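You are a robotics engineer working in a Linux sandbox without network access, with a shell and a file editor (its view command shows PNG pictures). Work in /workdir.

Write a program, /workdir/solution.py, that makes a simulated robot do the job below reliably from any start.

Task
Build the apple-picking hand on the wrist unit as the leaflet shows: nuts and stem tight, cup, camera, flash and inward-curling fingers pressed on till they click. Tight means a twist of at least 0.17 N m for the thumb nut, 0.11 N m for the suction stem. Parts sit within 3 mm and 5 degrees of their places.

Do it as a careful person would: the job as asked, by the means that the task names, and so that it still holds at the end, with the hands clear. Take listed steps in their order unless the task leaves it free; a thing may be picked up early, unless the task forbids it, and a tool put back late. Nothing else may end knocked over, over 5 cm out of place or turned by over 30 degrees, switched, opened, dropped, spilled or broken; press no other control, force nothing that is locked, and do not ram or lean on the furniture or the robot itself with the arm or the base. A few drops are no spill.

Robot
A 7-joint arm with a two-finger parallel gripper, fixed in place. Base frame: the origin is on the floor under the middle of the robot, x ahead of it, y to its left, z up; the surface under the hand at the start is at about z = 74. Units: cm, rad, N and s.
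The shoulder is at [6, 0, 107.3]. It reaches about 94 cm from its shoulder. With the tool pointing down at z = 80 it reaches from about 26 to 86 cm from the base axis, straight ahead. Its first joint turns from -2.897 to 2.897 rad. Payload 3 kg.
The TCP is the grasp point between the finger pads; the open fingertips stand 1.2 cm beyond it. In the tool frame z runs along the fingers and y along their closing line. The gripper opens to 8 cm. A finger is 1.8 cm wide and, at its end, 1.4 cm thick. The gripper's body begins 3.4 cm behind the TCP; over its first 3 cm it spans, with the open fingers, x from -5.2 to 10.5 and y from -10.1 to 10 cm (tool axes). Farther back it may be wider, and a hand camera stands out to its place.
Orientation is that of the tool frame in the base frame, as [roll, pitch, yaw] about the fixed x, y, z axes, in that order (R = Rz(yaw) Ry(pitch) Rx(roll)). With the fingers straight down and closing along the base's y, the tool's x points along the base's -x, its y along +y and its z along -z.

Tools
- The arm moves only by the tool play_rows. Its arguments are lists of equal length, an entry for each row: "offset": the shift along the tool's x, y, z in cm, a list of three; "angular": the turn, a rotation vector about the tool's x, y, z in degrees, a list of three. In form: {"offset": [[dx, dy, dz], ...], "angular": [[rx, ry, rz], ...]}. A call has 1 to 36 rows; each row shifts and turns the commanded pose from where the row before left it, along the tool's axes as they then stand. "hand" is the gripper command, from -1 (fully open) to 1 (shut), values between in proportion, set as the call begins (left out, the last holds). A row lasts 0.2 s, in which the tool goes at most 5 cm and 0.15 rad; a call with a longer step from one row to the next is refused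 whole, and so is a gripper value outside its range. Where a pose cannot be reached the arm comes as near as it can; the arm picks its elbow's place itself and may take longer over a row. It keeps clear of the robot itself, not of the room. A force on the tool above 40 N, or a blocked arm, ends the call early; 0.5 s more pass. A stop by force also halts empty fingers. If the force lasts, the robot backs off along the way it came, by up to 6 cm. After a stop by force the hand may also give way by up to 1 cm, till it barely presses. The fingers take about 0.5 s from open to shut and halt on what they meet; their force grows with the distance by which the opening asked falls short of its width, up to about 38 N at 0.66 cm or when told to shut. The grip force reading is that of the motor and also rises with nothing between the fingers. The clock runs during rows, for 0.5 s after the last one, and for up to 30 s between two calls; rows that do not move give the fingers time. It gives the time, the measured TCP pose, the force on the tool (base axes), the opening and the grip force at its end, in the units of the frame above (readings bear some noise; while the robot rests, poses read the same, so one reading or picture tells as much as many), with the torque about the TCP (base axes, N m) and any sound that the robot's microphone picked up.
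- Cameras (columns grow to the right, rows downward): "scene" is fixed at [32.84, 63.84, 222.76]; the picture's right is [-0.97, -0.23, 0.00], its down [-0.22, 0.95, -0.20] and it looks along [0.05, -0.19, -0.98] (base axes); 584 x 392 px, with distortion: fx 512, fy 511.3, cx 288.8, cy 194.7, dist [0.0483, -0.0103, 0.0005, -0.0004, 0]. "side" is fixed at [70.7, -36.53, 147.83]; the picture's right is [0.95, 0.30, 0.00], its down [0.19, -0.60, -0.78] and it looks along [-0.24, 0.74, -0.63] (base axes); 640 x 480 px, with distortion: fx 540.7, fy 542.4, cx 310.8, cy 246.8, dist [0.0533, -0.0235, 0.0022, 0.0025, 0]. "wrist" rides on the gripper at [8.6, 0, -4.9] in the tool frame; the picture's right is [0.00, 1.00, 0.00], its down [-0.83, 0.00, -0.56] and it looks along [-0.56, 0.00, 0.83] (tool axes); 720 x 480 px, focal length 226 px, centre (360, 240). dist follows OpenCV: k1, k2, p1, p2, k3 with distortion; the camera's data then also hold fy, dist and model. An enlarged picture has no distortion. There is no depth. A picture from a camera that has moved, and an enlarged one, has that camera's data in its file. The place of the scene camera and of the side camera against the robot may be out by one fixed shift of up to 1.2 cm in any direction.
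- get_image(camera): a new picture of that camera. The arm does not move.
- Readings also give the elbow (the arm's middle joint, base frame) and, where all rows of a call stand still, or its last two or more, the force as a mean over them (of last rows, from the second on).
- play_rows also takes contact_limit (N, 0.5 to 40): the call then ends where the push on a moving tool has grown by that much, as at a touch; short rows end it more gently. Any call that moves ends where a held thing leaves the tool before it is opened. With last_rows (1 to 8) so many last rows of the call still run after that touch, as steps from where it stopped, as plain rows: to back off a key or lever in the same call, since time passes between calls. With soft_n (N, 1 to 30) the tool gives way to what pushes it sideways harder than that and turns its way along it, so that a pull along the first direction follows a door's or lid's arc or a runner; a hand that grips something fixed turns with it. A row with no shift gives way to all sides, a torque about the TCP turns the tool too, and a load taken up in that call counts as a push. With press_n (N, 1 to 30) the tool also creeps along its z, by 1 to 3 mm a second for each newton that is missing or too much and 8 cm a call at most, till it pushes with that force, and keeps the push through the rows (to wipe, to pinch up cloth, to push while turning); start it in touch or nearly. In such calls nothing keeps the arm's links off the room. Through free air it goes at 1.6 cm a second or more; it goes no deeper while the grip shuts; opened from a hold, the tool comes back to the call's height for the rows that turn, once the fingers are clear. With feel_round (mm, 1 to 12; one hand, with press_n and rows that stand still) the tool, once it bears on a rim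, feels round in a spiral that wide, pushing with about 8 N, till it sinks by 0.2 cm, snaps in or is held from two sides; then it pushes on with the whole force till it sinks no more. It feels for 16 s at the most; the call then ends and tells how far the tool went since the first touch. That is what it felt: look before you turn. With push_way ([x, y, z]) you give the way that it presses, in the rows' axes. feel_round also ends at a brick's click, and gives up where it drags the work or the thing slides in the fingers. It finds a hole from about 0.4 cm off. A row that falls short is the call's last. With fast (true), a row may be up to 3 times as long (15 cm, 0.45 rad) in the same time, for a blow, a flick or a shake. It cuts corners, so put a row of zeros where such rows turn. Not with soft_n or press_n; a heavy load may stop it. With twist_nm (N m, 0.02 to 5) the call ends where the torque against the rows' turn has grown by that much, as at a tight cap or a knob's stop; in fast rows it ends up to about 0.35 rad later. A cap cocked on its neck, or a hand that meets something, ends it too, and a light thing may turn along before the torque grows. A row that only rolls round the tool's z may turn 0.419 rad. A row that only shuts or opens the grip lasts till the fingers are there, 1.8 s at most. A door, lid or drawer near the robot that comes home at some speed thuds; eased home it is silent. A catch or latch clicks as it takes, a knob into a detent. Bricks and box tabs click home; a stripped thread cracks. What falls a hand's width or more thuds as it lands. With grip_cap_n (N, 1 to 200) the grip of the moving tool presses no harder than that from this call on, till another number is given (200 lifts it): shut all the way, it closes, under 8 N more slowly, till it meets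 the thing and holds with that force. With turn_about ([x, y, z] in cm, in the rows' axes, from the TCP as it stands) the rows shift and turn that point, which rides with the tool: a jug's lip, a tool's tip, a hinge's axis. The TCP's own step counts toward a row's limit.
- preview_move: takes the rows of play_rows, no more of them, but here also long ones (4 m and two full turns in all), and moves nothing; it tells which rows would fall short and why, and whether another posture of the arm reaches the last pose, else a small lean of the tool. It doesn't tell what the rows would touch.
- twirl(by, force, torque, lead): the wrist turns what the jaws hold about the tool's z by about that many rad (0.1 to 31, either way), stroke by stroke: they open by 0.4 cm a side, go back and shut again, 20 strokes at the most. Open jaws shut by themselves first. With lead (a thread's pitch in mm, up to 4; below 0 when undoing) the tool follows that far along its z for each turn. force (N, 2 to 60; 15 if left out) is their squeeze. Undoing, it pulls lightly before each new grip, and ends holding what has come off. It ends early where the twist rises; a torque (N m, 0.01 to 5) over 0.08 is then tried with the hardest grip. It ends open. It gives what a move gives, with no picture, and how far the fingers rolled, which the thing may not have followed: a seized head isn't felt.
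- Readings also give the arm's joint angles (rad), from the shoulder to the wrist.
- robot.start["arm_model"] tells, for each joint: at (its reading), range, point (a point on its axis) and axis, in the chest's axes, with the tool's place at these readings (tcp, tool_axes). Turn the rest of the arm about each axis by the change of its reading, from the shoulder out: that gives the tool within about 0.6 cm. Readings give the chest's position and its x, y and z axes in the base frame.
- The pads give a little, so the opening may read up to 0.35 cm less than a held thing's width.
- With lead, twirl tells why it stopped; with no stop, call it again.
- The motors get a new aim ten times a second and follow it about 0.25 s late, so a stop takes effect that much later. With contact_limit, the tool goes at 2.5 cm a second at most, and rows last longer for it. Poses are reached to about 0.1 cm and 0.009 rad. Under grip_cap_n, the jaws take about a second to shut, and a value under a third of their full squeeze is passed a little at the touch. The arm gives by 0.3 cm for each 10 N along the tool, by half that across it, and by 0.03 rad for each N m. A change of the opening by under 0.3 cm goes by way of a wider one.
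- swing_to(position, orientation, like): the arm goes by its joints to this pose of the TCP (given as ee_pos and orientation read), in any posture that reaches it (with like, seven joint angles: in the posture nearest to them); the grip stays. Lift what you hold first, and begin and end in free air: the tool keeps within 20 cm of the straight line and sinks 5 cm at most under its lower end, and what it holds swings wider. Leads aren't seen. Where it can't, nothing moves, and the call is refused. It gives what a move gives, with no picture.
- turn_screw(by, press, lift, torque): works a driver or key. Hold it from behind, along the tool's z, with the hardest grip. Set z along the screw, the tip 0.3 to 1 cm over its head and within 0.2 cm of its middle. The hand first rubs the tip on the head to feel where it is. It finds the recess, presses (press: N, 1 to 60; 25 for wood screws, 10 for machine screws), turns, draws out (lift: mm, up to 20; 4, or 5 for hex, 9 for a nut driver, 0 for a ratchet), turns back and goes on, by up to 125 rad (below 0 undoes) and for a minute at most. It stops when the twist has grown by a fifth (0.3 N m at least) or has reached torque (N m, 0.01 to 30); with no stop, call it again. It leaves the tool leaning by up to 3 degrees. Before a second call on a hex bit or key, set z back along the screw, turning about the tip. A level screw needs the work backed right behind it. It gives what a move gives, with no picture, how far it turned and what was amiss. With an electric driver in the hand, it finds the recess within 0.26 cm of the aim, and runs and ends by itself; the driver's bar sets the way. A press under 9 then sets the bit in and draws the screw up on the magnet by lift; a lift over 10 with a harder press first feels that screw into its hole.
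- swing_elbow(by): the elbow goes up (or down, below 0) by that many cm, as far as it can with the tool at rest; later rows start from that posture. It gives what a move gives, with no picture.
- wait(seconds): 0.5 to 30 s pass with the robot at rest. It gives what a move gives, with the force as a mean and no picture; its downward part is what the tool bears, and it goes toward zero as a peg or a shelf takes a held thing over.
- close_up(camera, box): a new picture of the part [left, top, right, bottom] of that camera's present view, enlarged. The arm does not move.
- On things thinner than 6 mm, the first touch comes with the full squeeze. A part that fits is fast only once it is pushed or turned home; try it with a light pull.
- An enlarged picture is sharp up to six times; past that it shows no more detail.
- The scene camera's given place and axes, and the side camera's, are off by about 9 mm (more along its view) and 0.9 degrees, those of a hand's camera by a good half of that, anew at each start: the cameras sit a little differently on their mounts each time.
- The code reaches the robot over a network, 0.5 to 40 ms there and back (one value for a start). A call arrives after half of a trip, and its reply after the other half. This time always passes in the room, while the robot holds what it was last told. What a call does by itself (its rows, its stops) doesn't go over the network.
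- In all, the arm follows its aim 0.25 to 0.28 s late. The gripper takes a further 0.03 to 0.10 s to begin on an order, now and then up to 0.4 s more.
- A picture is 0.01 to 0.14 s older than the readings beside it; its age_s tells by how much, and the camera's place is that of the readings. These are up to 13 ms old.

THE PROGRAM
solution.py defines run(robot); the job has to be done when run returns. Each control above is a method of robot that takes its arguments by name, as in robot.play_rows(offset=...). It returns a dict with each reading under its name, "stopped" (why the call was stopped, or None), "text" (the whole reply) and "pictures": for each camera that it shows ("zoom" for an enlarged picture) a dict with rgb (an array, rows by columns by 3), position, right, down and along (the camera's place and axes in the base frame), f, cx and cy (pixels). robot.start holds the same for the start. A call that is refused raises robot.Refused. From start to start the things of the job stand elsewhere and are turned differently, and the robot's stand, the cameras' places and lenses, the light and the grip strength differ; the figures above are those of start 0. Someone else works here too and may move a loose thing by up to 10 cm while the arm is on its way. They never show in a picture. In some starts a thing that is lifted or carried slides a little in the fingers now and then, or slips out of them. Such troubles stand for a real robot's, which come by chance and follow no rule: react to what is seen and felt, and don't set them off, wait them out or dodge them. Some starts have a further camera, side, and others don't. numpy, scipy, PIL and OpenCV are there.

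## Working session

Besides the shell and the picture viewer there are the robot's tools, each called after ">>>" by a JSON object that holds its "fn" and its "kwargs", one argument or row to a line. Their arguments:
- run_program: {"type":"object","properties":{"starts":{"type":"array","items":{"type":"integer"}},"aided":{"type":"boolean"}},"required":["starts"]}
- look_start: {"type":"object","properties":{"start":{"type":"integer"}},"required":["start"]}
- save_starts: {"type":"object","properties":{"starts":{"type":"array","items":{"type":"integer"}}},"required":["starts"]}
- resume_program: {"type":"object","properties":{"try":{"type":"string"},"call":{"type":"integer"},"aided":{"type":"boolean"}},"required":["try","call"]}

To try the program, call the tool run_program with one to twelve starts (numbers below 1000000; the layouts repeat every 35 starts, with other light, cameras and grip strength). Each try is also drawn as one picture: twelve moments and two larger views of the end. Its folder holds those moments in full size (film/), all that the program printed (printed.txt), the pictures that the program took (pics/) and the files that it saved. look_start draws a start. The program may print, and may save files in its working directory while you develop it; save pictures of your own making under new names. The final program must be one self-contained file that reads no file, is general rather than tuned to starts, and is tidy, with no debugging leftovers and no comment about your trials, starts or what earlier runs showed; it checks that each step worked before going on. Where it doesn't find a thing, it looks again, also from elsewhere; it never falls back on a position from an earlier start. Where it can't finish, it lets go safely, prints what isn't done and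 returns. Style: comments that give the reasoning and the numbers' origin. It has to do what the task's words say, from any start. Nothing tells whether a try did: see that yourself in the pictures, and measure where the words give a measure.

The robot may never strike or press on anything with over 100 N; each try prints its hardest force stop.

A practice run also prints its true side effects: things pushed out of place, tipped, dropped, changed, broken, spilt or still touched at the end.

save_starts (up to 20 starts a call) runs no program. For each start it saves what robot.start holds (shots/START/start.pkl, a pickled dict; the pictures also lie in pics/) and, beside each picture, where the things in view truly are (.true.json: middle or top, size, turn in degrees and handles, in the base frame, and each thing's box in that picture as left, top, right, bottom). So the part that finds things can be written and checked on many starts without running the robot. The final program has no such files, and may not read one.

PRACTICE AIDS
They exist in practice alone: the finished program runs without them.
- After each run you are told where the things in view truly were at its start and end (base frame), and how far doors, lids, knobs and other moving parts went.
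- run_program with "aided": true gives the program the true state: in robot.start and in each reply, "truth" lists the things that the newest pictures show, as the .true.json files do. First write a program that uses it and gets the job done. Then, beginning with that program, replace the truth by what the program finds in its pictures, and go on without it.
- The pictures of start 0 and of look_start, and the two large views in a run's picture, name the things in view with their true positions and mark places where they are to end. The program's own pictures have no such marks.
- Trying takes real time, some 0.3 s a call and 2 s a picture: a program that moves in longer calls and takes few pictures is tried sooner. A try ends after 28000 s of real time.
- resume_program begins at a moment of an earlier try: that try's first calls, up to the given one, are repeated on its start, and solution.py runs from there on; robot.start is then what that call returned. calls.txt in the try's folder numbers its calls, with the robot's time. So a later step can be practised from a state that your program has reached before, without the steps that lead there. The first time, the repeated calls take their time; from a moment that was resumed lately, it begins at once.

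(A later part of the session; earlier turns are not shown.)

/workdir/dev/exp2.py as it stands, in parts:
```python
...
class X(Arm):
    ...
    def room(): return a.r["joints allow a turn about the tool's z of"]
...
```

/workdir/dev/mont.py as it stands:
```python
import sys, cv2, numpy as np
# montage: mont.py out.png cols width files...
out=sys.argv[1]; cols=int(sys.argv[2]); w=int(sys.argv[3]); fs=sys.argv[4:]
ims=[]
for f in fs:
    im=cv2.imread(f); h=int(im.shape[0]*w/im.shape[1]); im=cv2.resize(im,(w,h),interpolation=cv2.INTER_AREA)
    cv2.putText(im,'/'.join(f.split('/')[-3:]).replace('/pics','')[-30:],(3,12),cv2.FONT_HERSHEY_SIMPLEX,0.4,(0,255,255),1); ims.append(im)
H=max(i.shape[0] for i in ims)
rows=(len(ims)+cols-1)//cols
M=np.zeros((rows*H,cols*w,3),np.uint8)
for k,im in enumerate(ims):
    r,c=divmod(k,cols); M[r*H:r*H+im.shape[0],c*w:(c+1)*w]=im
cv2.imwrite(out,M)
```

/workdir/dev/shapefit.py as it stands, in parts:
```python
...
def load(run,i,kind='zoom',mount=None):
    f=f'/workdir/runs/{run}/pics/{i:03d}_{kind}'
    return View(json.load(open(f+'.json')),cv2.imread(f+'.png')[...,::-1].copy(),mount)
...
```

View /workdir/pics/m1.png

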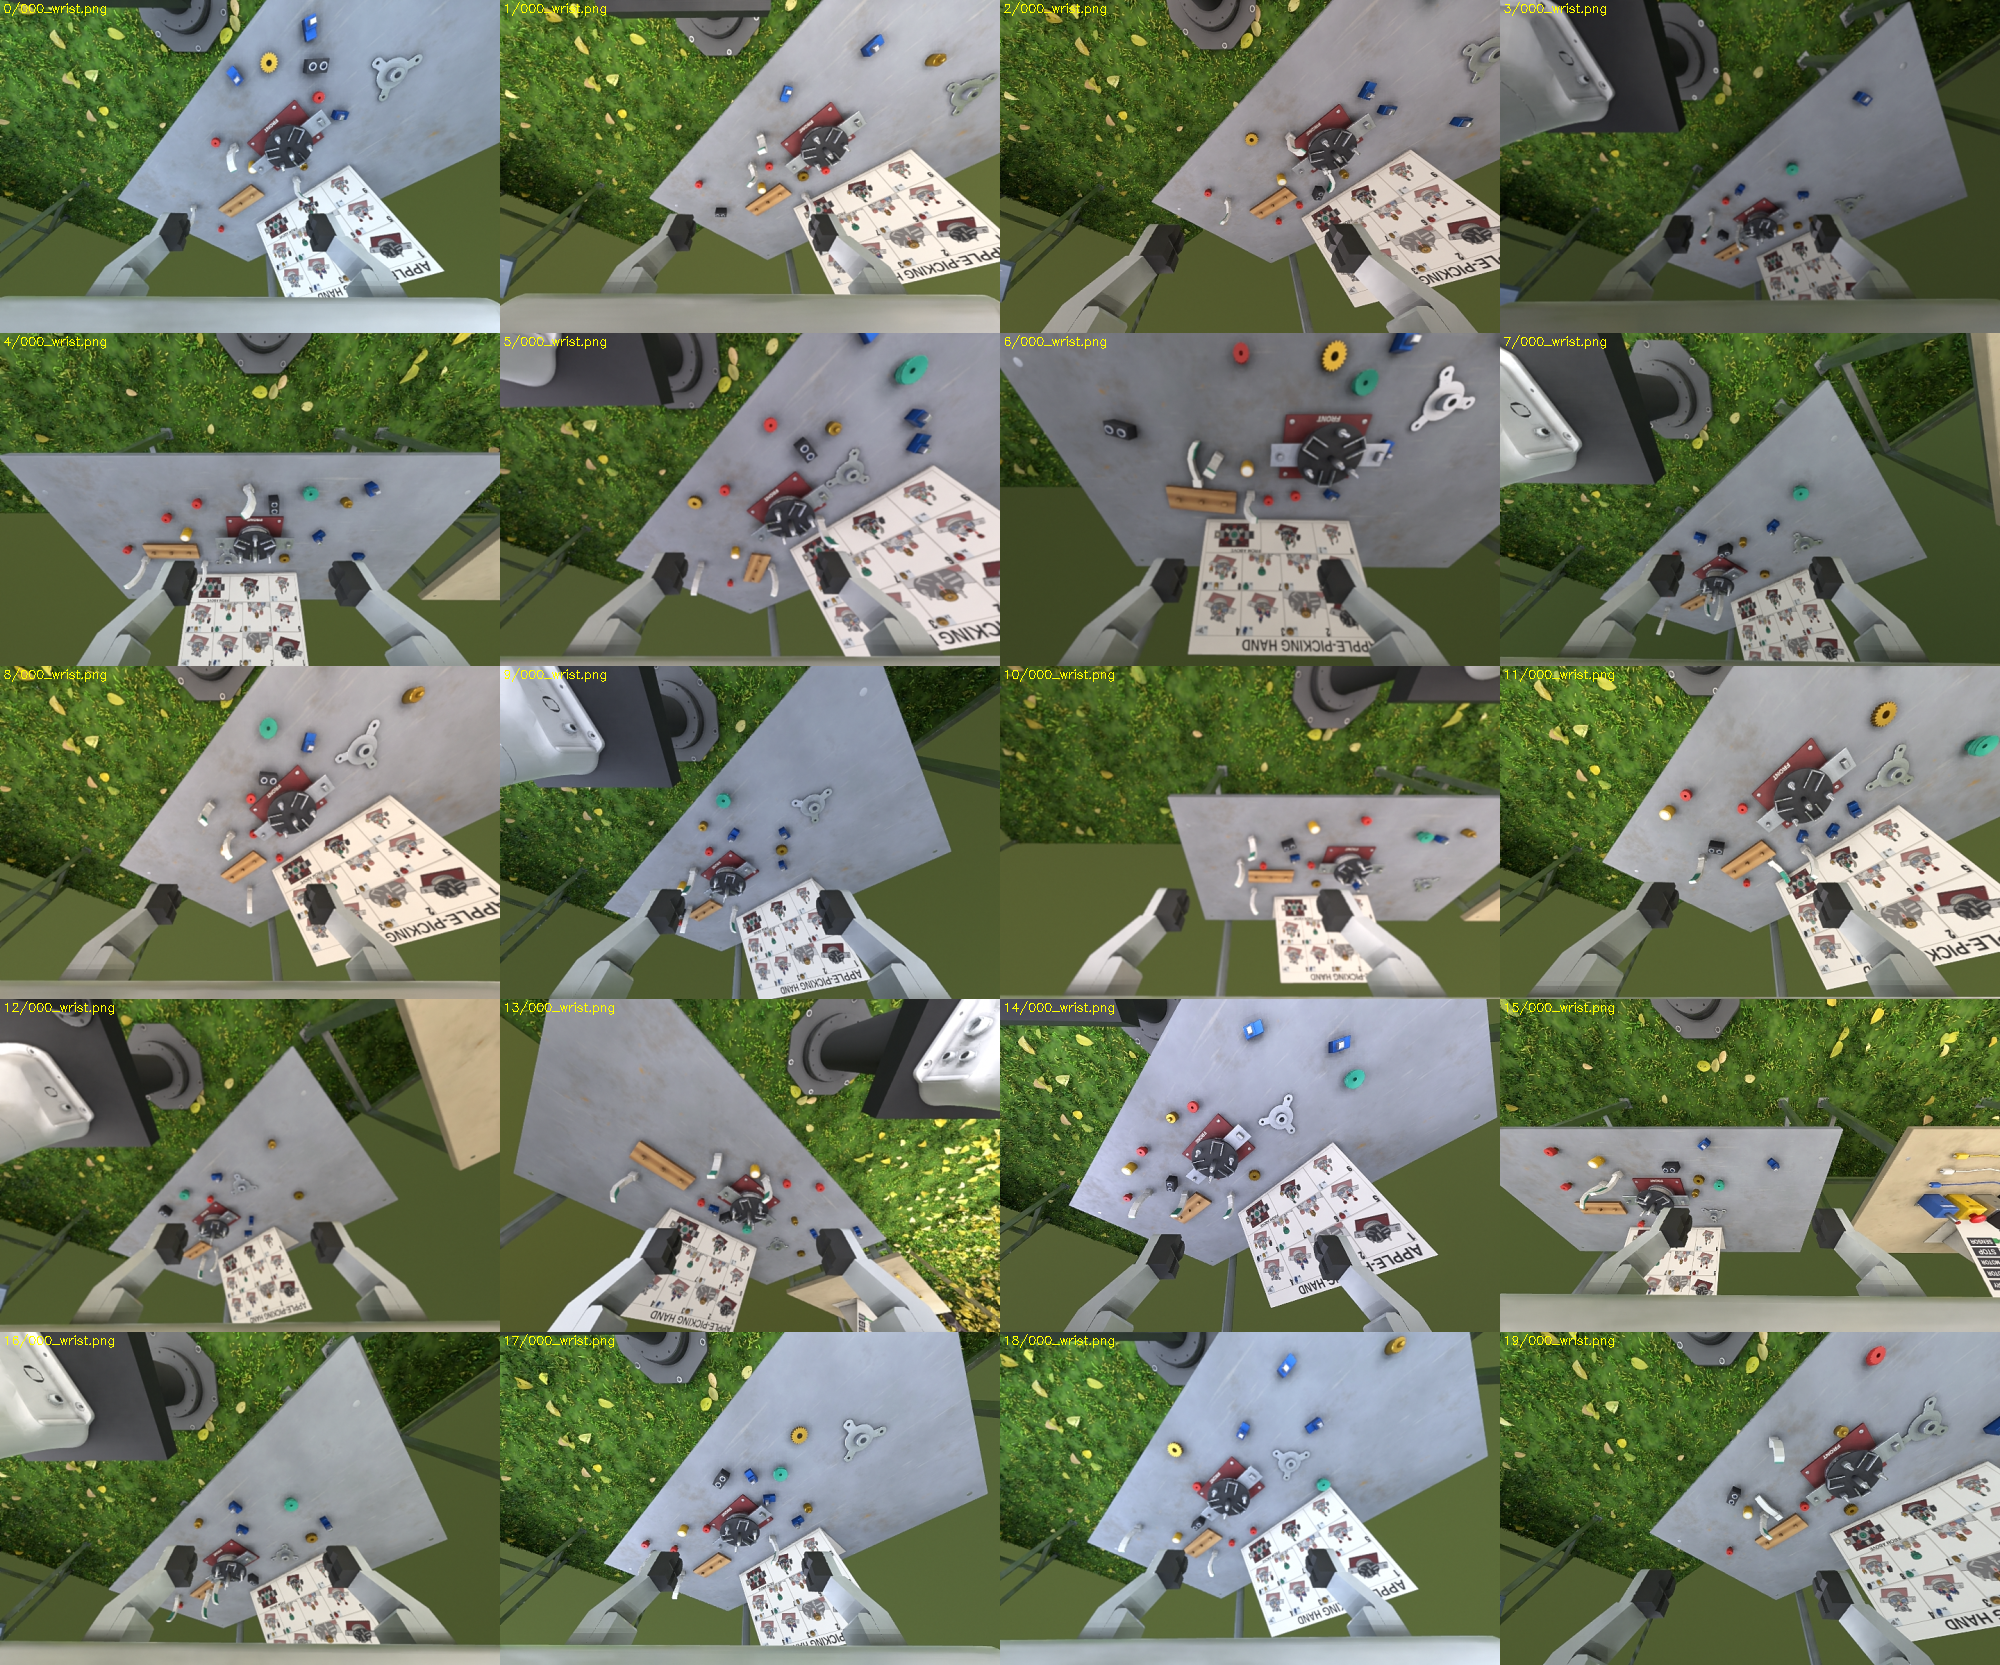

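```bash
mkdir -p /workdir/dev/src; cd /workdir; cat > dev/src/a_geometry.py <<'EOF'
"""Builds the apple-picking hand on the wrist unit, in the order of the leaflet.

The hand camera does all the seeing.  Every thing is described by a small solid
model, and a thing is found by laying its model's edges and colours over the
pictures.  The unit is found first and serves as the target that calibrates the
camera's mount; then the table is surveyed.  Each part is looked at again before
it is gripped, in the fingers before it goes on, and in its place afterwards.

Lengths are in cm, angles in rad, forces in N; a pose is a 4 x 4 matrix.
"""
import itertools
from dataclasses import dataclass, field

import cv2
import numpy as np
from scipy.spatial import ConvexHull
from scipy.spatial.transform import Rotation

# ---------------------------------------------------------------- geometry

X, Y, Z = np.eye(3)
TURN = 2 * np.pi
DEG = np.pi / 180


def norm(v):
    return np.linalg.norm(v, axis=-1)


def unit(v):
    return v / np.maximum(norm(v), 1e-12)[..., None]


def rot(vector):
    return cv2.Rodrigues(np.asarray(vector, float))[0]


def rotvec(R):
    return Rotation.from_matrix(R).as_rotvec()


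def rot_onto(a, b):
    """The shortest rotation that takes direction a to direction b."""
    axis = np.cross(a, b)
    return rot((unit(axis) if norm(axis) > 1e-9 else Y) * np.arctan2(norm(axis), a @ b))


def pose(position=(0, 0, 0), R=None, yaw=0.0):
    T = np.eye(4)
    T[:3, :3] = rot(yaw * Z) if R is None else R
    T[:3, 3] = position
    return T


def inv(T):
    return pose(-T[:3, :3].T @ T[:3, 3], T[:3, :3].T)


def apply(T, points):
    return np.asarray(points) @ T[:3, :3].T + T[:3, 3]


def shifted(T, by):
    return pose(T[:3, 3] + by, T[:3, :3])


def apart(A, B):
    """Distance and angle between two poses."""
    return norm(A[:3, 3] - B[:3, 3]), norm(rotvec(A[:3, :3].T @ B[:3, :3]))


def heading(angle):
    return np.array([np.cos(angle), np.sin(angle), 0.0])


def thinned(points, step):
    """Indices of one point in each cube of that size."""
    return np.sort(np.unique(np.floor(points / step + 0.37), axis=0, return_index=True)[1])


def box(x0, x1, y0, y1, z0, z1):
    return np.array(list(itertools.product((x0, x1), (y0, y1), (z0, z1))), float)


def slab(hx, hy, z0, z1, x=0.0):
    return box(x - hx, x + hx, -hy, hy, z0, z1)


def lathe(*profile, at=(0, 0), n=24):
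    """Corners of a round solid from (radius, z) pairs; one flat looks along +x."""
    a = (np.arange(n) + 0.5) * TURN / n
    grow = 2 / (1 + np.cos(np.pi / n))          # the polygon straddles the circle
    return np.concatenate([np.c_[at[0] + grow * r * np.cos(a), at[1] + grow * r * np.sin(a),
                                 np.full(n, z)] for r, z in profile])


def cylinder(r, z0, z1, **where):
    return lathe((r, z0), (r, z1), **where)


class Solids:
    """A union of convex solids, each given by its corners."""

    def __init__(self, corners):
        self.hulls = [ConvexHull(c) for c in corners]
        planes = [h.equations[np.unique(np.round(h.equations, 5) + 0.0, axis=0, return_index=True)[1]]
                  for h in self.hulls]
        self.planes = np.concatenate(planes)
        self.first = np.cumsum([0] + [len(p) for p in planes[:-1]])
        self.corners = np.concatenate(corners)
        self.middle = (self.corners.min(0) + self.corners.max(0)) / 2
        self.radius = norm(self.corners - self.middle).max()

    def distances(self, points):
        """A lower bound of each point's distance from each solid; negative inside."""
        return np.maximum.reduceat(points @ self.planes[:, :3].T + self.planes[:, 3], self.first, axis=1)

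    def cast(self, origins, directions):
        """How far each ray goes till it enters a solid (inf if it never does)."""
        height = origins @ self.planes[:, :3].T + self.planes[:, 3] + 0.004
        rate = directions @ self.planes[:, :3].T
        t = -height / np.where(np.abs(rate) < 1e-9, 1e-9, rate)
        enter = np.maximum(np.maximum.reduceat(np.where(rate <= -1e-9, t, 0), self.first, axis=1), 0)
        leave = np.minimum.reduceat(np.where(rate > -1e-9, t, 1e4), self.first, axis=1)
        return np.where(enter < leave, enter, np.inf).min(1)

    def hides(self, points, eye):
        way = unit(eye - points)
        return self.cast(points + 0.03 * way, way) < norm(eye - points)


class Shape(Solids):
    """Coloured solids, with points along their edges and over their faces."""

    def __init__(self, solids, step=0.1):
        super().__init__([corners for corners, _ in solids])
        self._sample_edges(step)
        self._sample_faces(step, np.array([colour for _, colour in solids]))
        skin = np.r_[self.edge, self.face]
        self.skin = skin[thinned(skin, 3 * step)]
        self._outlooks = {}

    def _buried(self, points, owner):
        d = self.distances(points)
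        d[np.arange(len(points)), owner] = 1
        return (d < 0).any(1)

    def _sample_edges(self, step):
        rows = []
        for k, hull in enumerate(self.hulls):
            normals = hull.equations[:, :3]
            for i, (triangle, neighbours) in enumerate(zip(hull.simplices, hull.neighbors)):
                for corner, j in enumerate(neighbours):
                    if j > i and normals[i] @ normals[j] < 0.99999:
                        a, b = hull.points[np.delete(triangle, corner)]
                        n = max(1, round(norm(b - a) / step))
                        rows += [(k, *(a + (b - a) * (m + 0.5) / n), *unit(b - a), *normals[i], *normals[j])
                                 for m in range(n)]
        rows = np.array(rows)
        owner, (P, along, n1, n2) = rows[:, 0].astype(int), np.split(rows[:, 1:], 4, axis=1)
        # An edge doesn't show where other solids cover both its faces, or carry one on flush.
        cos, e = (n1 * n2).sum(1, keepdims=True), 0.004
        b1 = self._buried(P + e * n1 + 3 * e * unit(n1 * cos - n2), owner)
        b2 = self._buried(P + e * n2 + 3 * e * unit(n2 * cos - n1), owner)
        keep = ~((b1 & b2) | ((b1 | b2) & ~self._buried(P + 2 * e * unit(n1 + n2), owner)))
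        self.edge, self.along, self.n1, self.n2 = P[keep], along[keep], n1[keep], n2[keep]
        self.sharp = cos[keep, 0] < 0.88        # blunter edges show only as an outline

    def _sample_faces(self, step, colours):
        triangles = np.concatenate([h.points[h.simplices] for h in self.hulls])
        normals = np.concatenate([h.equations[:, :3] for h in self.hulls])
        owner = np.concatenate([np.full(len(h.simplices), k) for k, h in enumerate(self.hulls)])
        area = norm(np.cross(triangles[:, 1] - triangles[:, 0], triangles[:, 2] - triangles[:, 0])) / 2
        random = np.random.default_rng(0)
        i = random.choice(len(area), int(area.sum() / (1.5 * step) ** 2), p=area / area.sum())
        P = (triangles[i] * random.dirichlet((1, 1, 1), len(i))[..., None]).sum(1)
        keep = thinned(P, 2.5 * step)
        keep = keep[~self._buried(P[keep] + 0.004 * normals[i[keep]], owner[i[keep]])]
        self.face, self.normal, self.colour = P[keep], normals[i[keep]], colours[owner[i[keep]]]

    def edges_from(self, eye):
        """Indices of the edge points that show from there."""
        way = eye - self.edge
        f1, f2 = (way * self.n1).sum(1) > 0, (way * self.n2).sum(1) > 0
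        i = np.flatnonzero(np.where(self.sharp, f1 | f2, f1 ^ f2))
        return i[~self.hides(self.edge[i], eye)]

    def faces_from(self, eye):
        """Indices of the face points that show from there, each as often as its slant allows."""
        slant = (unit(eye - self.face) * self.normal).sum(1)
        i = np.flatnonzero(slant > 0.15 + 0.85 * (np.arange(len(slant)) * 0.618 % 1))
        return i[~self.hides(self.face[i], eye)]

    def outlook(self, eye):
        """A few of the edge and face points that show from about that side, kept for reuse."""
        key = tuple(np.round(unit(eye - self.middle) * 5))
        if key not in self._outlooks:
            eye = self.middle + 35 * unit(np.array(key))
            edges, faces = self.edges_from(eye), self.faces_from(eye)
            few = int(np.clip(12 * self.radius, 40, 120))
            self._outlooks[key] = tuple(i[np.linspace(0, len(i) - 1, min(n, len(i))).astype(int)]
                                        for i, n in ((edges, few), (faces, few // 2)))
        return self._outlooks[key]


EOF
python3 - <<'EOF'
import pickle,json
import numpy as np
s=pickle.load(open('/workdir/shots/0/start.pkl','rb'))
print({k:(v if k not in('pictures','text','arm_model') else '...') for k,v in s.items()})
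print({k:v for k,v in s['pictures']['wrist'].items() if k!='rgb'})
print(s['arm_model'])
for i in (0,1,5,13):
    t=json.load(open(f'/workdir/shots/{i}/pics/000_scene.true.json'))
    t=t if isinstance(t,list) else t.get('things',t)
    print([x for x in t if 'leaflet' in x['name'] or 'board' in x['name']])
EOF
python3 dev/mont.py pics/m1.png 3 640 shots/{1,6,13}/pics/000_side.png shots/{1,6,13}/pics/000_scene.png
```

```text
{'stopped': None, 'text': '...', 'time_s': 0.0, 'ee_pos': [34.18, 34.43, 110.3], 'orientation': [-3.141, 0.0, -3.142], 'contact_force': [0.9, 0.0, 0.4], 'wrist_torque': [-0.03, 0.02, 0.02], 'grip_width': 8.0, 'finger_force': 0.1, 'joint angles': [0.876, -0.335, 0.009, 2.344, 0.003, 1.131, 0.883], 'elbow': [4.3, -1.92, 139.95], 'chest position': [0.01, 0.01, 107.3], 'chest axes': [[1.0, 0.0, 0.0], [0.0, 1.0, 0.0], [0.0, 0.0, 1.0]], 'pictures': '...', 'arm_model': '...'}
{'position': array([ 25.44,  34.56, 115.22]), 'right': array([-9.0e-04,  1.0e+00,  1.2e-03]), 'down': array([0.8267, 0.    , 0.5627]), 'along': array([ 0.5627,  0.0016, -0.8267]), 'f': 226.5, 'cx': 360.0, 'cy': 240.0, 'age_s': 0.021}
{'at': [0.87616, -0.33423, 0.00803, 2.34415, 0.00279, 1.13167, 0.88261], 'range': [[-2.86234, 2.86234], [-1.72788, 1.72788], [-2.86234, 2.86234], [0.10472, 3.03687], [-2.86234, 2.86234], [-0.57596, 3.12414], [-3.64774, 2.07694]], 'point': [[6.0, 0.0, 0.0], [6.0, 0.0, 0.0], [-0.64, -7.97, 29.85], [4.3, -1.94, 32.56], [28.59, 27.63, 23.7], [28.59, 27.63, 23.7], [34.18, 34.43, 13.0]], 'axis': [[0.0, 0.0, 1.0], [-0.7682, 0.6402, 0.0], [-0.2101, -0.2521, 0.9446], [-0.7731, 0.6343, -0.0026], [0.575, 0.6991, -0.425], [-0.7723, 0.6353, 0.0], [0.0001, 0.0, -1.0]], 'slides': [False, False, False, False, False, False, False], 'tcp': [34.18, 34.43, 3.0], 'tool_axes':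 [[-1.0, 0.0001, -0.0001], [0.0001, 1.0, 0.0], [0.0001, 0.0, -1.0]]}
[]
[]
[]
[]
```

View /workdir/pics/m1.png

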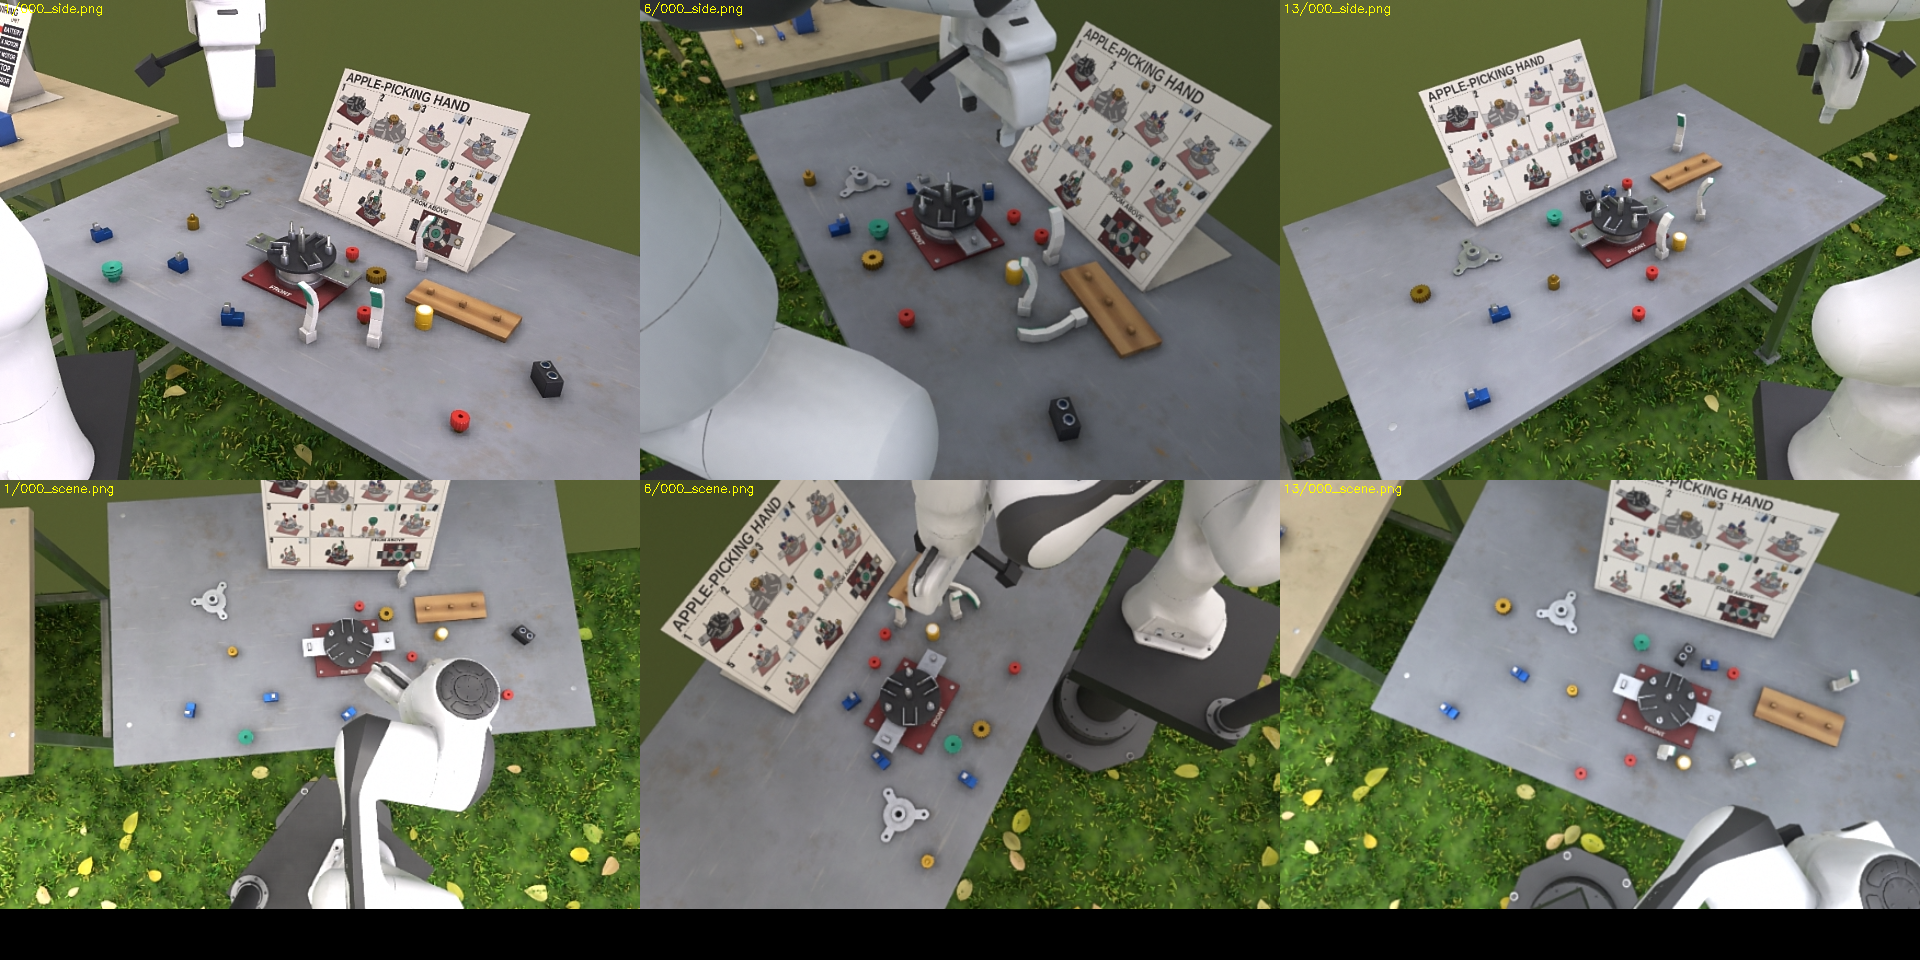

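```bash
cd /workdir; cat > dev/src/b_shapes.py <<'EOF'
# ---------------------------------------------------------------- the things
# All sizes were measured on enlarged pictures of the things.  A part's frame has its origin
# in the middle of its underside and z up; the unit's frame lies on the table, with x toward
# the flash's bracket and y toward the leaflet.

PALE, DARK, RED, WARM, GREEN, BLUE, ANY = range(7)

STUDS = (30 * DEG, 150 * DEG, 270 * DEG)        # bearings round the unit's shaft
CHANNELS = (90 * DEG, 210 * DEG, 330 * DEG)
STUD_CIRCLE = 4.8
DISC_TOP = 5.8
BRACKET_TOP = 4.6
PEG_OUT = 9.7
PLATE = (8.46, 6.97, 0.8)                       # half length, half width, height
BOARD = (9.0, 3.5, 1.17)


def hole(r, z, at=(0, 0)):
    """A hole shows only by its rim, so it is a wafer of no set colour."""
    return cylinder(r, z - 0.02, z + 0.012, at=at, n=16), ANY


def turned(bearings, solids):
    return [(apply(pose(yaw=a), corners), colour) for a in bearings for corners, colour in solids]


def unit_shape():
    solids = [(slab(*PLATE[:2], 0, PLATE[2]), RED),
              (cylinder(4.8, PLATE[2], 1.95), PALE), (cylinder(4.15, 1.95, 5.2), PALE),
              (cylinder(6.19, 5.2, DISC_TOP, n=48), DARK),
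              (slab(11.39, 2.27, 4.1, BRACKET_TOP), PALE),
              (cylinder(0.59, DISC_TOP, 9.7, n=16), PALE),
              (lathe((0.4, 9.7), (0.4, 10.7), (0.3, 10.8), n=16), PALE),
              (lathe((0.5, BRACKET_TOP), (0.5, 5.57), (0.35, 5.77), at=(PEG_OUT, 0), n=16), PALE),
              (np.r_[slab(0.5, 0.9, BRACKET_TOP, 5.5, -PEG_OUT), slab(0.35, 0.75, 5.5, 5.8, -PEG_OUT)], PALE)]
    solids += [(cylinder(0.4, PLATE[2], 0.9, at=at, n=8), PALE)
               for at in itertools.product((-7.24, 7.24), (-5.71, 5.71))]
    stud = dict(at=(STUD_CIRCLE, 0), n=12)
    solids += turned(STUDS, [(cylinder(0.64, DISC_TOP, 7.45, **stud), PALE),
                             (lathe((0.29, 7.45), (0.29, 9.37), (0.21, 9.45), **stud), PALE)])
    # A channel is three walls, each with a lip that flares outward.
    knee, lip = 6.35, 6.72
    walls = [box(5.67, 5.82, -1.05, 1.05, DISC_TOP, knee),
             np.r_[box(5.67, 5.82, -1.05, 1.05, knee, knee), box(5.8, 5.97, -1.05, 1.05, lip, lip)]]
    for side in ((1, 1, 1), (1, -1, 1)):
        walls += [side * box(2.4, 5.96, 1.05, 1.2, DISC_TOP, knee),
                  side * np.r_[box(2.4, 5.96, 1.05, 1.2, knee, knee), box(2.4, 5.96, 1.19, 1.36, lip, lip)]]
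    return Shape(solids + turned(CHANNELS, [(wall, PALE) for wall in walls]), step=0.14)


def leaflet_shape():
    """A board that leans back from its lower edge, the origin, over a flat foot."""
    leaning = pose(R=rot(-28 * DEG * X))
    return Shape([(apply(leaning, box(-21.6, 21.6, 0, 0.3, 0, 30.2)), PALE),
                  (box(-21.5, 21.5, 0.3, 14, 0, 0.2), ANY)], step=0.35)


def board_shape():
    return Shape([(slab(*BOARD[:2], 0, BOARD[2]), WARM)]
                 + [(cylinder(0.45, BOARD[2], 2.1, at=(x, 0), n=8), ANY) for x in (-6, 0, 6)], step=0.14)


def finger_shape():
    """A square socket and a blade of four straight pieces that curls toward -x."""
    knots = ((1.96, -0.37, 0.6), (4.55, 0.31, 1.29), (7.03, 0.5, 1.5), (9.22, -0.1, 0.9), (10.83, -1.2, -0.2))
    blade = [box(inner, outer, -0.89, 0.89, z, z) for z, inner, outer in knots]
    pad = [box(inner - 0.28, inner, -0.85, 0.85, z, z) for z, inner, _ in knots[2:]]
    return Shape([(slab(0.99, 0.99, 0, 1.96), PALE)]
                 + [(np.r_[a, b], PALE) for a, b in zip(blade, blade[1:])]
                 + [(np.r_[a, b], GREEN) for a, b in zip(pad, pad[1:])])


@dataclass(eq=False)
class Kind:
    """A kind of thing.

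    fold:  how many turns about its z look the same; 0 for a round thing.
    lies:  the directions that may point down when it has fallen over.
    holds: where the jaws may take it: (TCP, closing line, width, how unwelcome).
    """
    name: str
    shape: Shape
    colour: int
    count: int = 1
    fold: int = 1
    lies: tuple = ()
    holds: tuple = ()

    def rest(self, down):
        """Its pose on level ground, on the side of its hull that faces about that way."""
        faces = ConvexHull(self.shape.corners).equations
        face = faces[np.argmax(faces[:, :3] @ unit(np.array(down, float)))]
        return pose(-face[3] * Z, np.eye(3) if face[2] < -0.999 else rot_onto(face[:3], -Z))

    def twins(self):
        """The turns about its z that leave it the same."""
        n = self.fold or 24
        return [pose(yaw=TURN * k / n) for k in range(n)]


def across(heights, width, x=0.0, line=Y, cost=0.0):
    """Holds across a part; each further height is a little less welcome."""
    return tuple((np.array([x, 0, z]), line, width, cost + 0.3 * k) for k, z in enumerate(heights))


UNIT = Kind('wrist unit', unit_shape(), DARK)
LEAFLET = Kind('leaflet', leaflet_shape(), PALE)
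PEG_BOARD = Kind('peg board', board_shape(), WARM, fold=2)

GEAR = Kind('drive gear', Shape([(cylinder(1.84, 0, 1.54), WARM), hole(0.63, 1.54)]), WARM,
            fold=0, lies=(X,), holds=across((1.7, 2.0, 0.8), 3.7))
KNUCKLE = Kind('knuckle block', Shape([
    (box(-1.79, -0.17, -0.97, 0.97, 0, 1.6), BLUE), (box(-0.17, 1.79, -0.97, 0.97, 0, 2.4), BLUE),
    (np.r_[slab(0.5, 0.58, 2.4, 3.6, 0.8), slab(0.37, 0.45, 3.8, 3.8, 0.8)], PALE)]), BLUE,
    count=3, lies=(Y, -Y, X, -X, (-0.7, 0, 0.7)),
    holds=across((2.45, 2.8, 1.5), 1.94, x=0.8) + across((1.6,), 3.58, line=X, cost=1.5))
COVER = Kind('three-armed cover', Shape(
    [(cylinder(3.16, 0, 0.58, n=32), PALE), (cylinder(1.37, 0.58, 2.2), PALE), hole(0.665, 2.2)]
    + turned((0, TURN / 3, 2 * TURN / 3), [(box(2.5, 4.3, -0.89, 0.89, 0, 0.58), PALE),
                                           (cylinder(1.01, 0, 0.58, at=(STUD_CIRCLE, 0), n=16), PALE),
                                           hole(0.365, 0.58, (STUD_CIRCLE, 0))])), PALE,
    fold=3, holds=sum((across((2.05, 2.35), 2.74, line=heading(a * DEG)) for a in range(0, 60, 15)), ()))
NUT = Kind('thumb nut', Shape([(cylinder(0.62, 0, 1.13, n=16), WARM), (cylinder(1.22, 1.13, 2.46), RED),
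                               hole(0.3, 2.46)]), RED,
           count=3, fold=0, lies=(X, (0.88, 0, -0.47), Z), holds=across((2.2, 1.8, 2.7), 2.45))
STEM = Kind('suction stem', Shape([(lathe((1.19, 0), (1.19, 2.1), (1.1, 2.19)), WARM),
                                   (lathe((0.45, 2.19), (0.45, 3.0), (0.33, 3.16), n=16), WARM)]), WARM,
            fold=0, lies=(X,), holds=across((1.7, 2.2, 1.2), 2.38))
CUP = Kind('suction cup', Shape([(cylinder(0.98, 0, 1.1), GREEN),
                                 (lathe((0.98, 1.1), (1.7, 1.56), (0.98, 1.9)), GREEN),
                                 (lathe((0.98, 1.9), (1.8, 2.25), (0.98, 2.55)), GREEN),
                                 (lathe((0.98, 2.43), (1.8, 2.85), (1.8, 2.93)), GREEN)]), GREEN,
           fold=0, lies=(Z, X, (0.9, 0, -0.42)), holds=across((2.4, 2.8), 3.6))
FLASH = Kind('flash head', Shape([(cylinder(1.39, 0, 3.2), WARM), (cylinder(1.09, 3.2, 3.27), PALE)]), WARM,
             fold=0, lies=(X, Z), holds=across((2.4, 3.0, 1.7), 2.78))
CAMERA = Kind('fruit camera', Shape([(slab(1.25, 2.17, 0, 3.0), DARK)] + [
    solid for y in (-1.1, 1.1)
    for solid in ((cylinder(0.72, 3.0, 3.32, at=(0, y), n=16), ANY), hole(0.53, 3.32, (0, y)))]), DARK,
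    fold=2, lies=(X, Y, Z), holds=across((2.4, 2.9, 1.6), 4.34) + across((2.4, 2.9, 1.6), 2.5, line=X))
FINGER = Kind('curved finger', finger_shape(), PALE, count=3, lies=(Y, -Y, (1, 0, -0.07), -X),
              holds=across((9.4,), 1.78, x=0.05) + across((8.2,), 1.78, x=0.5, cost=0.5)
              + across((5.8,), 1.78, x=0.9, cost=1.0) + across((5.8,), 1.0, x=0.9, line=(1, 0, -0.08), cost=2.0))

PARTS = (KNUCKLE, NUT, CUP, FLASH, GEAR, STEM, CAMERA, COVER, FINGER)


def jaw_corners(opening):
    """The two jaws in the tool frame: a tip that carries the pad, and a shank that flares."""
    h = opening / 2
    tip = np.r_[box(-0.9, 0.9, h, h + 1.45, 1.2, 1.2), box(-0.95, 0.95, h, h + 1.6, -0.65, -0.65)]
    shank = np.r_[box(-0.95, 0.95, h + 0.1, h + 1.6, -0.65, -0.65), box(-1.05, 1.05, h + 0.1, h + 2.7, -3.5, -2.3)]
    return [corners * (1, side, 1) for side in (1, -1) for corners in (tip, shank)]


def hand_corners():
    """The gripper's body, the box on its back, and the hand camera on its strut."""
    camera = apply(pose((9.3, 0, -6.5), rot(-34 * DEG * Y)), slab(1.35, 1.35, -1.35, 1.35))
    return [np.r_[slab(2.1, 10.2, -3.4, -3.4), slab(3.1, 10.4, -11.3, -8)],
            box(-5.2, -2, -1.7, 1.7, -8.6, -5), camera,
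            np.r_[slab(0.6, 0.6, -7.6, -6.4, 9), slab(0.6, 0.6, -13, -10.5, 2.5)]]


@dataclass(eq=False)
class Thing:
    """A thing in the room.  It is loose until it is built in, or if it is never to be moved, fixed."""
    kind: Kind
    pose: np.ndarray
    loose: bool = False

    @property
    def place(self):
        return self.pose[:3, 3]

    @property
    def middle(self):
        return apply(self.pose, self.kind.shape.middle)

    @property
    def corners(self):
        return apply(self.pose, self.kind.shape.corners)

    @property
    def skin(self):
        return apply(self.pose, self.kind.shape.skin)

    @property
    def upright(self):
        return self.pose[2, 2] > np.cos(10 * DEG)

    def distance(self, points):
        return self.kind.shape.distances(apply(inv(self.pose), points)).min(1)


EOF
cat > dev/src/c_vision.py <<'EOF'
# ---------------------------------------------------------------- seeing

# The hand camera in the tool frame, as the robot's data give it.
CAMERA_ON_TOOL = pose((8.6, 0, -4.9), rot(-34.24 * DEG * Y) @ rot(90 * DEG * Z))

# How well a pixel's class (columns) agrees with a surface's colour (rows).  Shaded steel reads
# as dark, as does the shaded side of anything; red and brass blend where they meet.
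AGREEMENT = np.array([[1.0, 0.6, 0.0, 0.0, 0.2, 0.0],
                      [0.2, 1.0, 0.0, 0.0, 0.0, 0.1],
                      [0.0, 0.2, 1.0, 0.2, 0.0, 0.0],
                      [0.0, 0.2, 0.2, 1.0, 0.0, 0.0],
                      [0.1, 0.3, 0.0, 0.0, 1.0, 0.0],
                      [0.0, 0.2, 0.0, 0.0, 0.0, 1.0],
                      [0.8, 0.8, 0.8, 0.8, 0.8, 0.8]], np.float32)
GRASS = 6                                       # a class that no part agrees with
AGREEMENT = np.c_[AGREEMENT, np.r_[np.zeros(6), 0.8]].astype(np.float32)

# The ways in which a fit may move a thing, as (shift, turn) in the base frame.
SLIDE = np.eye(6)[[0, 1]]
LEVEL = np.eye(6)[[0, 1, 5]]
RAISED = np.eye(6)[[0, 1, 2, 5]]
FREE = np.eye(6)
BINS = 8                                        # edge directions told apart in a search
CELL = 4                                        # pixels to a cell of a view's depth map


def classify(rgb):
    """Each pixel's colour class.  The greys (table, steel) give the cast and the brightness."""
    rgb = cv2.GaussianBlur(rgb, (0, 0), 0.7) + 4
    some = rgb[::6, ::6].reshape(-1, 3)
    grey = some[(some.min(1) > 0.68 * some.max(1)) & (some.max(1) > 50) & (some.max(1) < 250)]
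    if len(grey) < 50:
        grey = np.full((1, 3), 150.0)
    cast = np.median(grey / grey.mean(1, keepdims=True), axis=0)
    hue, saturation, value = cv2.split(cv2.cvtColor((rgb / cast).astype(np.float32), cv2.COLOR_RGB2HSV))
    value = value / np.percentile(grey.mean(1), 70)
    classes = np.array([RED, WARM, GRASS, GREEN, BLUE, RED], np.uint8)[np.digitize(hue, (18, 62, 125, 190, 280))]
    plain = saturation < 0.24 + 0.035 / np.maximum(value, 0.05)
    return np.where(plain, np.where(value < 0.58, DARK, PALE), classes).astype(np.uint8)


@dataclass
class Lens:
    """What calibration has found out about the hand camera."""
    mount: np.ndarray = field(default_factory=pose)             # true pose against the given one
    zoom: float = 1.0                                           # true focal length over the given
    offsets: list = field(default_factory=list)                 # the tool's readings against the camera's


class View:
    """A picture of the hand camera, and where it was taken from."""

    def __init__(self, picture, lens, opening):
        self.lens = lens
        axes = np.array([picture[k] for k in ('right', 'down', 'along')], float)
        self.given = pose(picture['position'], rot(rotvec(axes.T)))
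        self.focal = picture['f']
        self.centre = np.array([picture['cx'], picture['cy']]) - 0.5      # pixels count from their middles
        self.hand = Solids(jaw_corners(max(opening - 0.1, 0)) + hand_corners()[:1])
        rgb = np.asarray(picture['rgb'], np.float32)
        self.size = np.array(rgb.shape[1::-1])
        self.classes = classify(rgb)
        # The root evens out grain and contrast between bright and dark places.
        self.tone = cv2.GaussianBlur(np.sqrt(rgb + 10), (0, 0), 0.8)
        grain = np.median(norm(self.tone[::4, 2::4] - self.tone[::4, :-2:4][:, :self.tone[::4, 2::4].shape[1]])) / 2
        self.faint = max(0.16, 4 * grain)       # the slope of an edge that counts by half
        self._ridges = None
        self.refresh()

    def refresh(self):
        """Takes over the latest calibration."""
        given = shifted(self.given, np.mean(self.lens.offsets, axis=0))
        self.tool = given @ inv(CAMERA_ON_TOOL)
        self.pose = given @ self.lens.mount
        self.eye, self.f = self.pose[:3, 3], self.focal * self.lens.zoom

    def local(self, points):
        return (points - self.eye) @ self.pose[:3, :3]

    def pixels(self, points):
        q = self.local(points)
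        return self.centre + self.f * q[..., :2] / np.maximum(q[..., 2:], 0.1)

    def rays(self, pixels):
        return unit(np.c_[(pixels - self.centre) / self.f, np.ones(len(pixels))]) @ self.pose[:3, :3].T

    def scale(self, point):
        """Pixels to a cm at that point."""
        return self.f / max(self.local(point)[2], 1.0)

    def frames(self, points, border=1):
        uv = self.pixels(points)
        return ((uv >= border) & (uv <= self.size - 1 - border)).all(-1)

    def shows(self, points, others=(), border=1):
        """Which points are in the picture, hidden neither by the hand nor by those things."""
        shown = self.frames(points, border)
        screens = [(self.hand, self.tool)] + [(thing.kind.shape, thing.pose) for thing in others]
        for solids, T in screens:
            to_eye = self.eye - points[shown]
            off_line = norm(np.cross(unit(to_eye), apply(T, solids.middle) - points[shown]))
            i = np.flatnonzero(shown)[off_line < solids.radius]
            if len(i):
                shown[i] = ~solids.hides(apply(inv(T), points[i]), apply(inv(T), self.eye))
        return shown

    def across(self, points, along):
        """The direction in the picture that crosses edges which run that way."""
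        return unit(self.pixels(points + 0.01 * along) - self.pixels(points))[:, ::-1] * (1, -1)

    def crossings(self, uv, normal, reach):
        """The four strongest edges within reach on each line: their offsets in pixels and their worth."""
        steps = np.arange(-reach - 2, reach + 3, dtype=float)
        line = uv[:, None] + steps[None, :, None] * normal[:, None]
        beside = 1.5 * (normal[:, ::-1] * (1, -1))[:, None]
        tone = sum(cv2.remap(self.tone, (line + k * beside).astype(np.float32), None, cv2.INTER_LINEAR,
                             borderMode=cv2.BORDER_REPLICATE) for k in (-1, 0, 1)) / 3
        slope = norm(tone[:, 2:] - tone[:, :-2]) / 2
        a, b, c = slope[:, :-2], slope[:, 1:-1], slope[:, 2:]
        peak = (b >= a) & (b > c) & (b > self.faint / 3)
        offset = steps[2:-2] + np.where(peak, (a - c) / 2 / np.minimum(a - 2 * b + c, -1e-9), 0)
        worth = peak * b ** 2 / (b ** 2 + self.faint ** 2) * (0.6 + 0.4 * b / (slope.max(1, keepdims=True) + 1e-6))
        best = np.argsort(-worth, axis=1)[:, :4]
        return np.take_along_axis(offset, best, 1), np.take_along_axis(worth, best, 1)

    def ridges(self, slack):
        """For each edge direction, how strong an edge lies within slack pixels of each pixel."""
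        slack = max(1, round(slack))
        if self._ridges is None or self._ridges[0] != slack:
            gx, gy = (cv2.Sobel(self.tone, cv2.CV_32F, *order) / 8 for order in ((1, 0), (0, 1)))
            xx, yy, xy = (gx * gx).sum(2), (gy * gy).sum(2), (gx * gy).sum(2)
            power, angle = np.hypot(xx - yy, 2 * xy), np.arctan2(2 * xy, xx - yy) / 2
            worth = 255 * power / (power + (1.5 * self.faint) ** 2)
            disc = cv2.getStructuringElement(cv2.MORPH_ELLIPSE, (2 * slack + 1,) * 2)
            self._ridges = slack, np.array([
                cv2.dilate((worth * np.cos(angle - k * np.pi / BINS) ** 8).astype(np.uint8), disc)
                for k in range(BINS)])
        return self._ridges[1]

    def forget(self):
        """Starts the map of how far away the known things are, with the hand alone."""
        self.depth = np.full(self.size[::-1] // CELL, np.inf, np.float32)
        self.learn(self.hand, self.tool)

    def learn(self, solids, T):
        """Enters a known thing into that map."""
        rows, columns = self.depth.shape
        uv = self.pixels(apply(T, solids.corners)) / CELL
        (u0, v0), (u1, v1) = (np.clip(c, 0, (columns, rows)).astype(int) for c in (uv.min(0), uv.max(0) + 1))
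        if u1 > u0 and v1 > v0:
            grid = np.mgrid[v0:v1, u0:u1].reshape(2, -1).T[:, ::-1]
            rays = self.rays((grid + 0.5) * CELL - 0.5) @ T[:3, :3]
            eye = apply(inv(T), self.eye)[None]
            far = np.concatenate([solids.cast(eye, some) for some in np.array_split(rays, len(rays) // 2000 + 1)])
            self.depth[v0:v1, u0:u1] = np.minimum(self.depth[v0:v1, u0:u1], far.reshape(v1 - v0, -1))

    def sample(self, points):
        """Row and column of each point, and whether it is in the picture before all known things."""
        uv = np.round(self.pixels(points)).astype(int)
        inside = ((uv >= 0) & (uv < self.size)).all(-1)
        u, v = uv[..., 0] * inside, uv[..., 1] * inside
        return v, u, inside & (norm(points - self.eye) < self.depth[v // CELL, u // CELL] + 0.5)


def edge_lines(thing, view, others, reach):
    """The thing's edge points that a view shows, and what the picture has across each of them."""
    shape, T = thing.kind.shape, thing.pose
    scale = view.scale(thing.middle)
    reach = int(np.clip(reach * scale, 3, 60))
    i = shape.edges_from(apply(inv(T), view.eye))
    i = i[::int(np.ceil(len(i) / 900)) or 1]
    i = i[view.shows(apply(T, shape.edge[i]), others, border=3)]
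    if len(i) < 8:
        return None
    points = apply(T, shape.edge[i])
    normal = view.across(points, shape.along[i] @ T[:3, :3].T)
    return points, normal, reach, scale, *view.crossings(view.pixels(points), normal, reach)


def fit(thing, views, others=(), ways=LEVEL, reaches=(0.6, 0.3, 0.15), calibrate=False):
    """Moves a thing till its edges lie on those of the pictures, seeking them within each reach in turn.

    With calibrate, the camera's mount and focal length are fitted along with it.
    """
    for reach in reaches:
        rates, offsets, worths, wide, fine = [], [], [], [], []
        for view in views:
            lines = edge_lines(thing, view, others, reach)
            if lines is None:
                continue
            points, normal, pixels, scale, offset, worth = lines
            q = view.local(points)
            # How far each point moves across its edge, in pixels, for a shift in the camera's axes.
            slant = (normal * q[:, :2]).sum(1) / q[:, 2]
            pull = np.c_[normal, -slant] * view.f / q[:, 2:]
            push = pull @ view.pose[:3, :3].T
            rate = np.c_[push, np.cross(points - thing.middle, push)] @ ways.T
            rates.append(np.c_[rate, -pull, -np.cross(q, pull), slant * view.f] if calibrate else rate)
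            offsets.append(offset)
            worths.append(worth)
            wide.append(np.full(len(q), pixels / 2))
            fine.append(np.full(len(q), max(0.8, pixels / 6, 0.012 * scale)))   # models hold to 0.012 cm
        if not rates:
            return
        J, offset, worth, wide, fine = map(np.concatenate, (rates, offsets, worths, wide, fine))
        # Damping keeps still what the pictures leave open; a turn is weighed by the thing's size.
        stiffness = norm(ways * np.repeat((1, thing.kind.shape.radius), 3))
        damping = np.diag(np.r_[stiffness, (1, 1, 1, 30, 30, 30, 100)][:J.shape[1]] ** 2) * 5 / reach ** 2
        x = np.zeros(J.shape[1])
        for share in np.linspace(0, 1, 12):     # each point trusts near edges more and more
            sigma = wide ** (1 - share) * fine ** share
            weight = worth * np.exp(-((offset - (J @ x)[:, None]) / sigma[:, None]) ** 2 / 2)
            total = weight.sum(1)
            goal = (weight * offset).sum(1) / np.maximum(total, 1e-9)
            weighted = J.T * (total / (total + 0.2) / sigma ** 2)
            x = np.linalg.solve(weighted @ J + damping, weighted @ goal)
        move, middle = x[:len(ways)] @ ways, thing.middle
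        thing.pose = pose(middle + move[:3], rot(move[3:])) @ pose(-middle) @ thing.pose
        if calibrate:
            lens = views[0].lens
            lens.mount = lens.mount @ pose(x[-7:-4], rot(x[-4:-1]))
            lens.zoom *= 1 + x[-1]
            for view in views:
                view.refresh()


def likeness(thing, views, others=()):
    """How well the pictures bear a thing out (0 to 1), and how many whole sights of it they hold."""
    shape, T = thing.kind.shape, thing.pose
    edges = colours = sights = 0.0
    for view in views:
        if not view.frames(thing.corners[::3]).any():
            continue
        i = shape.faces_from(apply(inv(T), view.eye))
        points = apply(T, shape.face[i])
        shown = view.shows(points, others)
        lines = edge_lines(thing, view, others, 0.1) if shown.any() else None
        if lines is not None:
            *_, scale, offset, worth = lines
            u, v = np.round(view.pixels(points[shown])).astype(int).T
            hit = worth * np.exp(-(offset / max(1.3, 0.06 * scale)) ** 2 / 2)
            edges += shown.mean() * hit.max(1).mean()
            colours += shown.mean() * AGREEMENT[shape.colour[i[shown]], view.classes[v, u]].mean()
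            sights += shown.mean()
    return (edges * colours / sights ** 2 if sights else 0.0), sights


def matches(kind, turns, spots, views, slack):
    """Tries a kind of thing in each of those poses on each spot; gives the best for each spot.

    A spot is the ground under the point 1 cm up the thing's own axis.  Edges count within
    slack cm.  Returns the scores and the poses.
    """
    shape = kind.shape
    scores, chosen = np.zeros(len(spots)), np.zeros(len(spots), int)
    turns = [shifted(T, -apply(T, Z) * (1, 1, 0)) for T in turns]
    tiles = np.unique(np.floor(spots[:, :2] / 10), axis=0, return_inverse=True)[1].ravel()
    for tile in np.unique(tiles):               # within a tile the same points show
        j = np.flatnonzero(tiles == tile)
        here, middle = spots[j, None].astype(np.float32), spots[j].mean(0)
        near = [view for view in views if view.frames(spots[j]).any()]
        for k, T in enumerate(turns):
            sums = np.zeros((4, len(j)))
            for view in near:
                e, f = shape.outlook(apply(inv(T), view.eye - middle))
                points = apply(T, np.r_[shape.edge[e], shape.face[f]])
                normal = view.across(points[:len(e)] + middle, shape.along[e] @ T[:3, :3].T)
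                bins = np.round(np.arctan2(normal[:, 1], normal[:, 0]) * BINS / np.pi).astype(int) % BINS
                (ve, vf), (ue, uf), (se, sf) = (np.split(a, [len(e)], axis=1) for a in view.sample(here + points))
                ridges = view.ridges(slack * view.scale(spots[0] * Z + view.rays(view.size[None] / 2)[0] * 0 + view.focus))
                sums += ((ridges[bins, ve, ue] * se).mean(1) / 255, se.mean(1),
                         (AGREEMENT[shape.colour[f], view.classes[vf, uf]] * sf).mean(1), sf.mean(1))
            score = sums[0] / (sums[1] + 0.2) * sums[2] / (sums[3] + 0.2)      # a glimpse proves little
            better = score > scores[j]
            scores[j[better]], chosen[j[better]] = score[better], k
    return scores, [shifted(turns[k], spot) for k, spot in zip(chosen, spots)]


EOF
```

```text
(no output)
```

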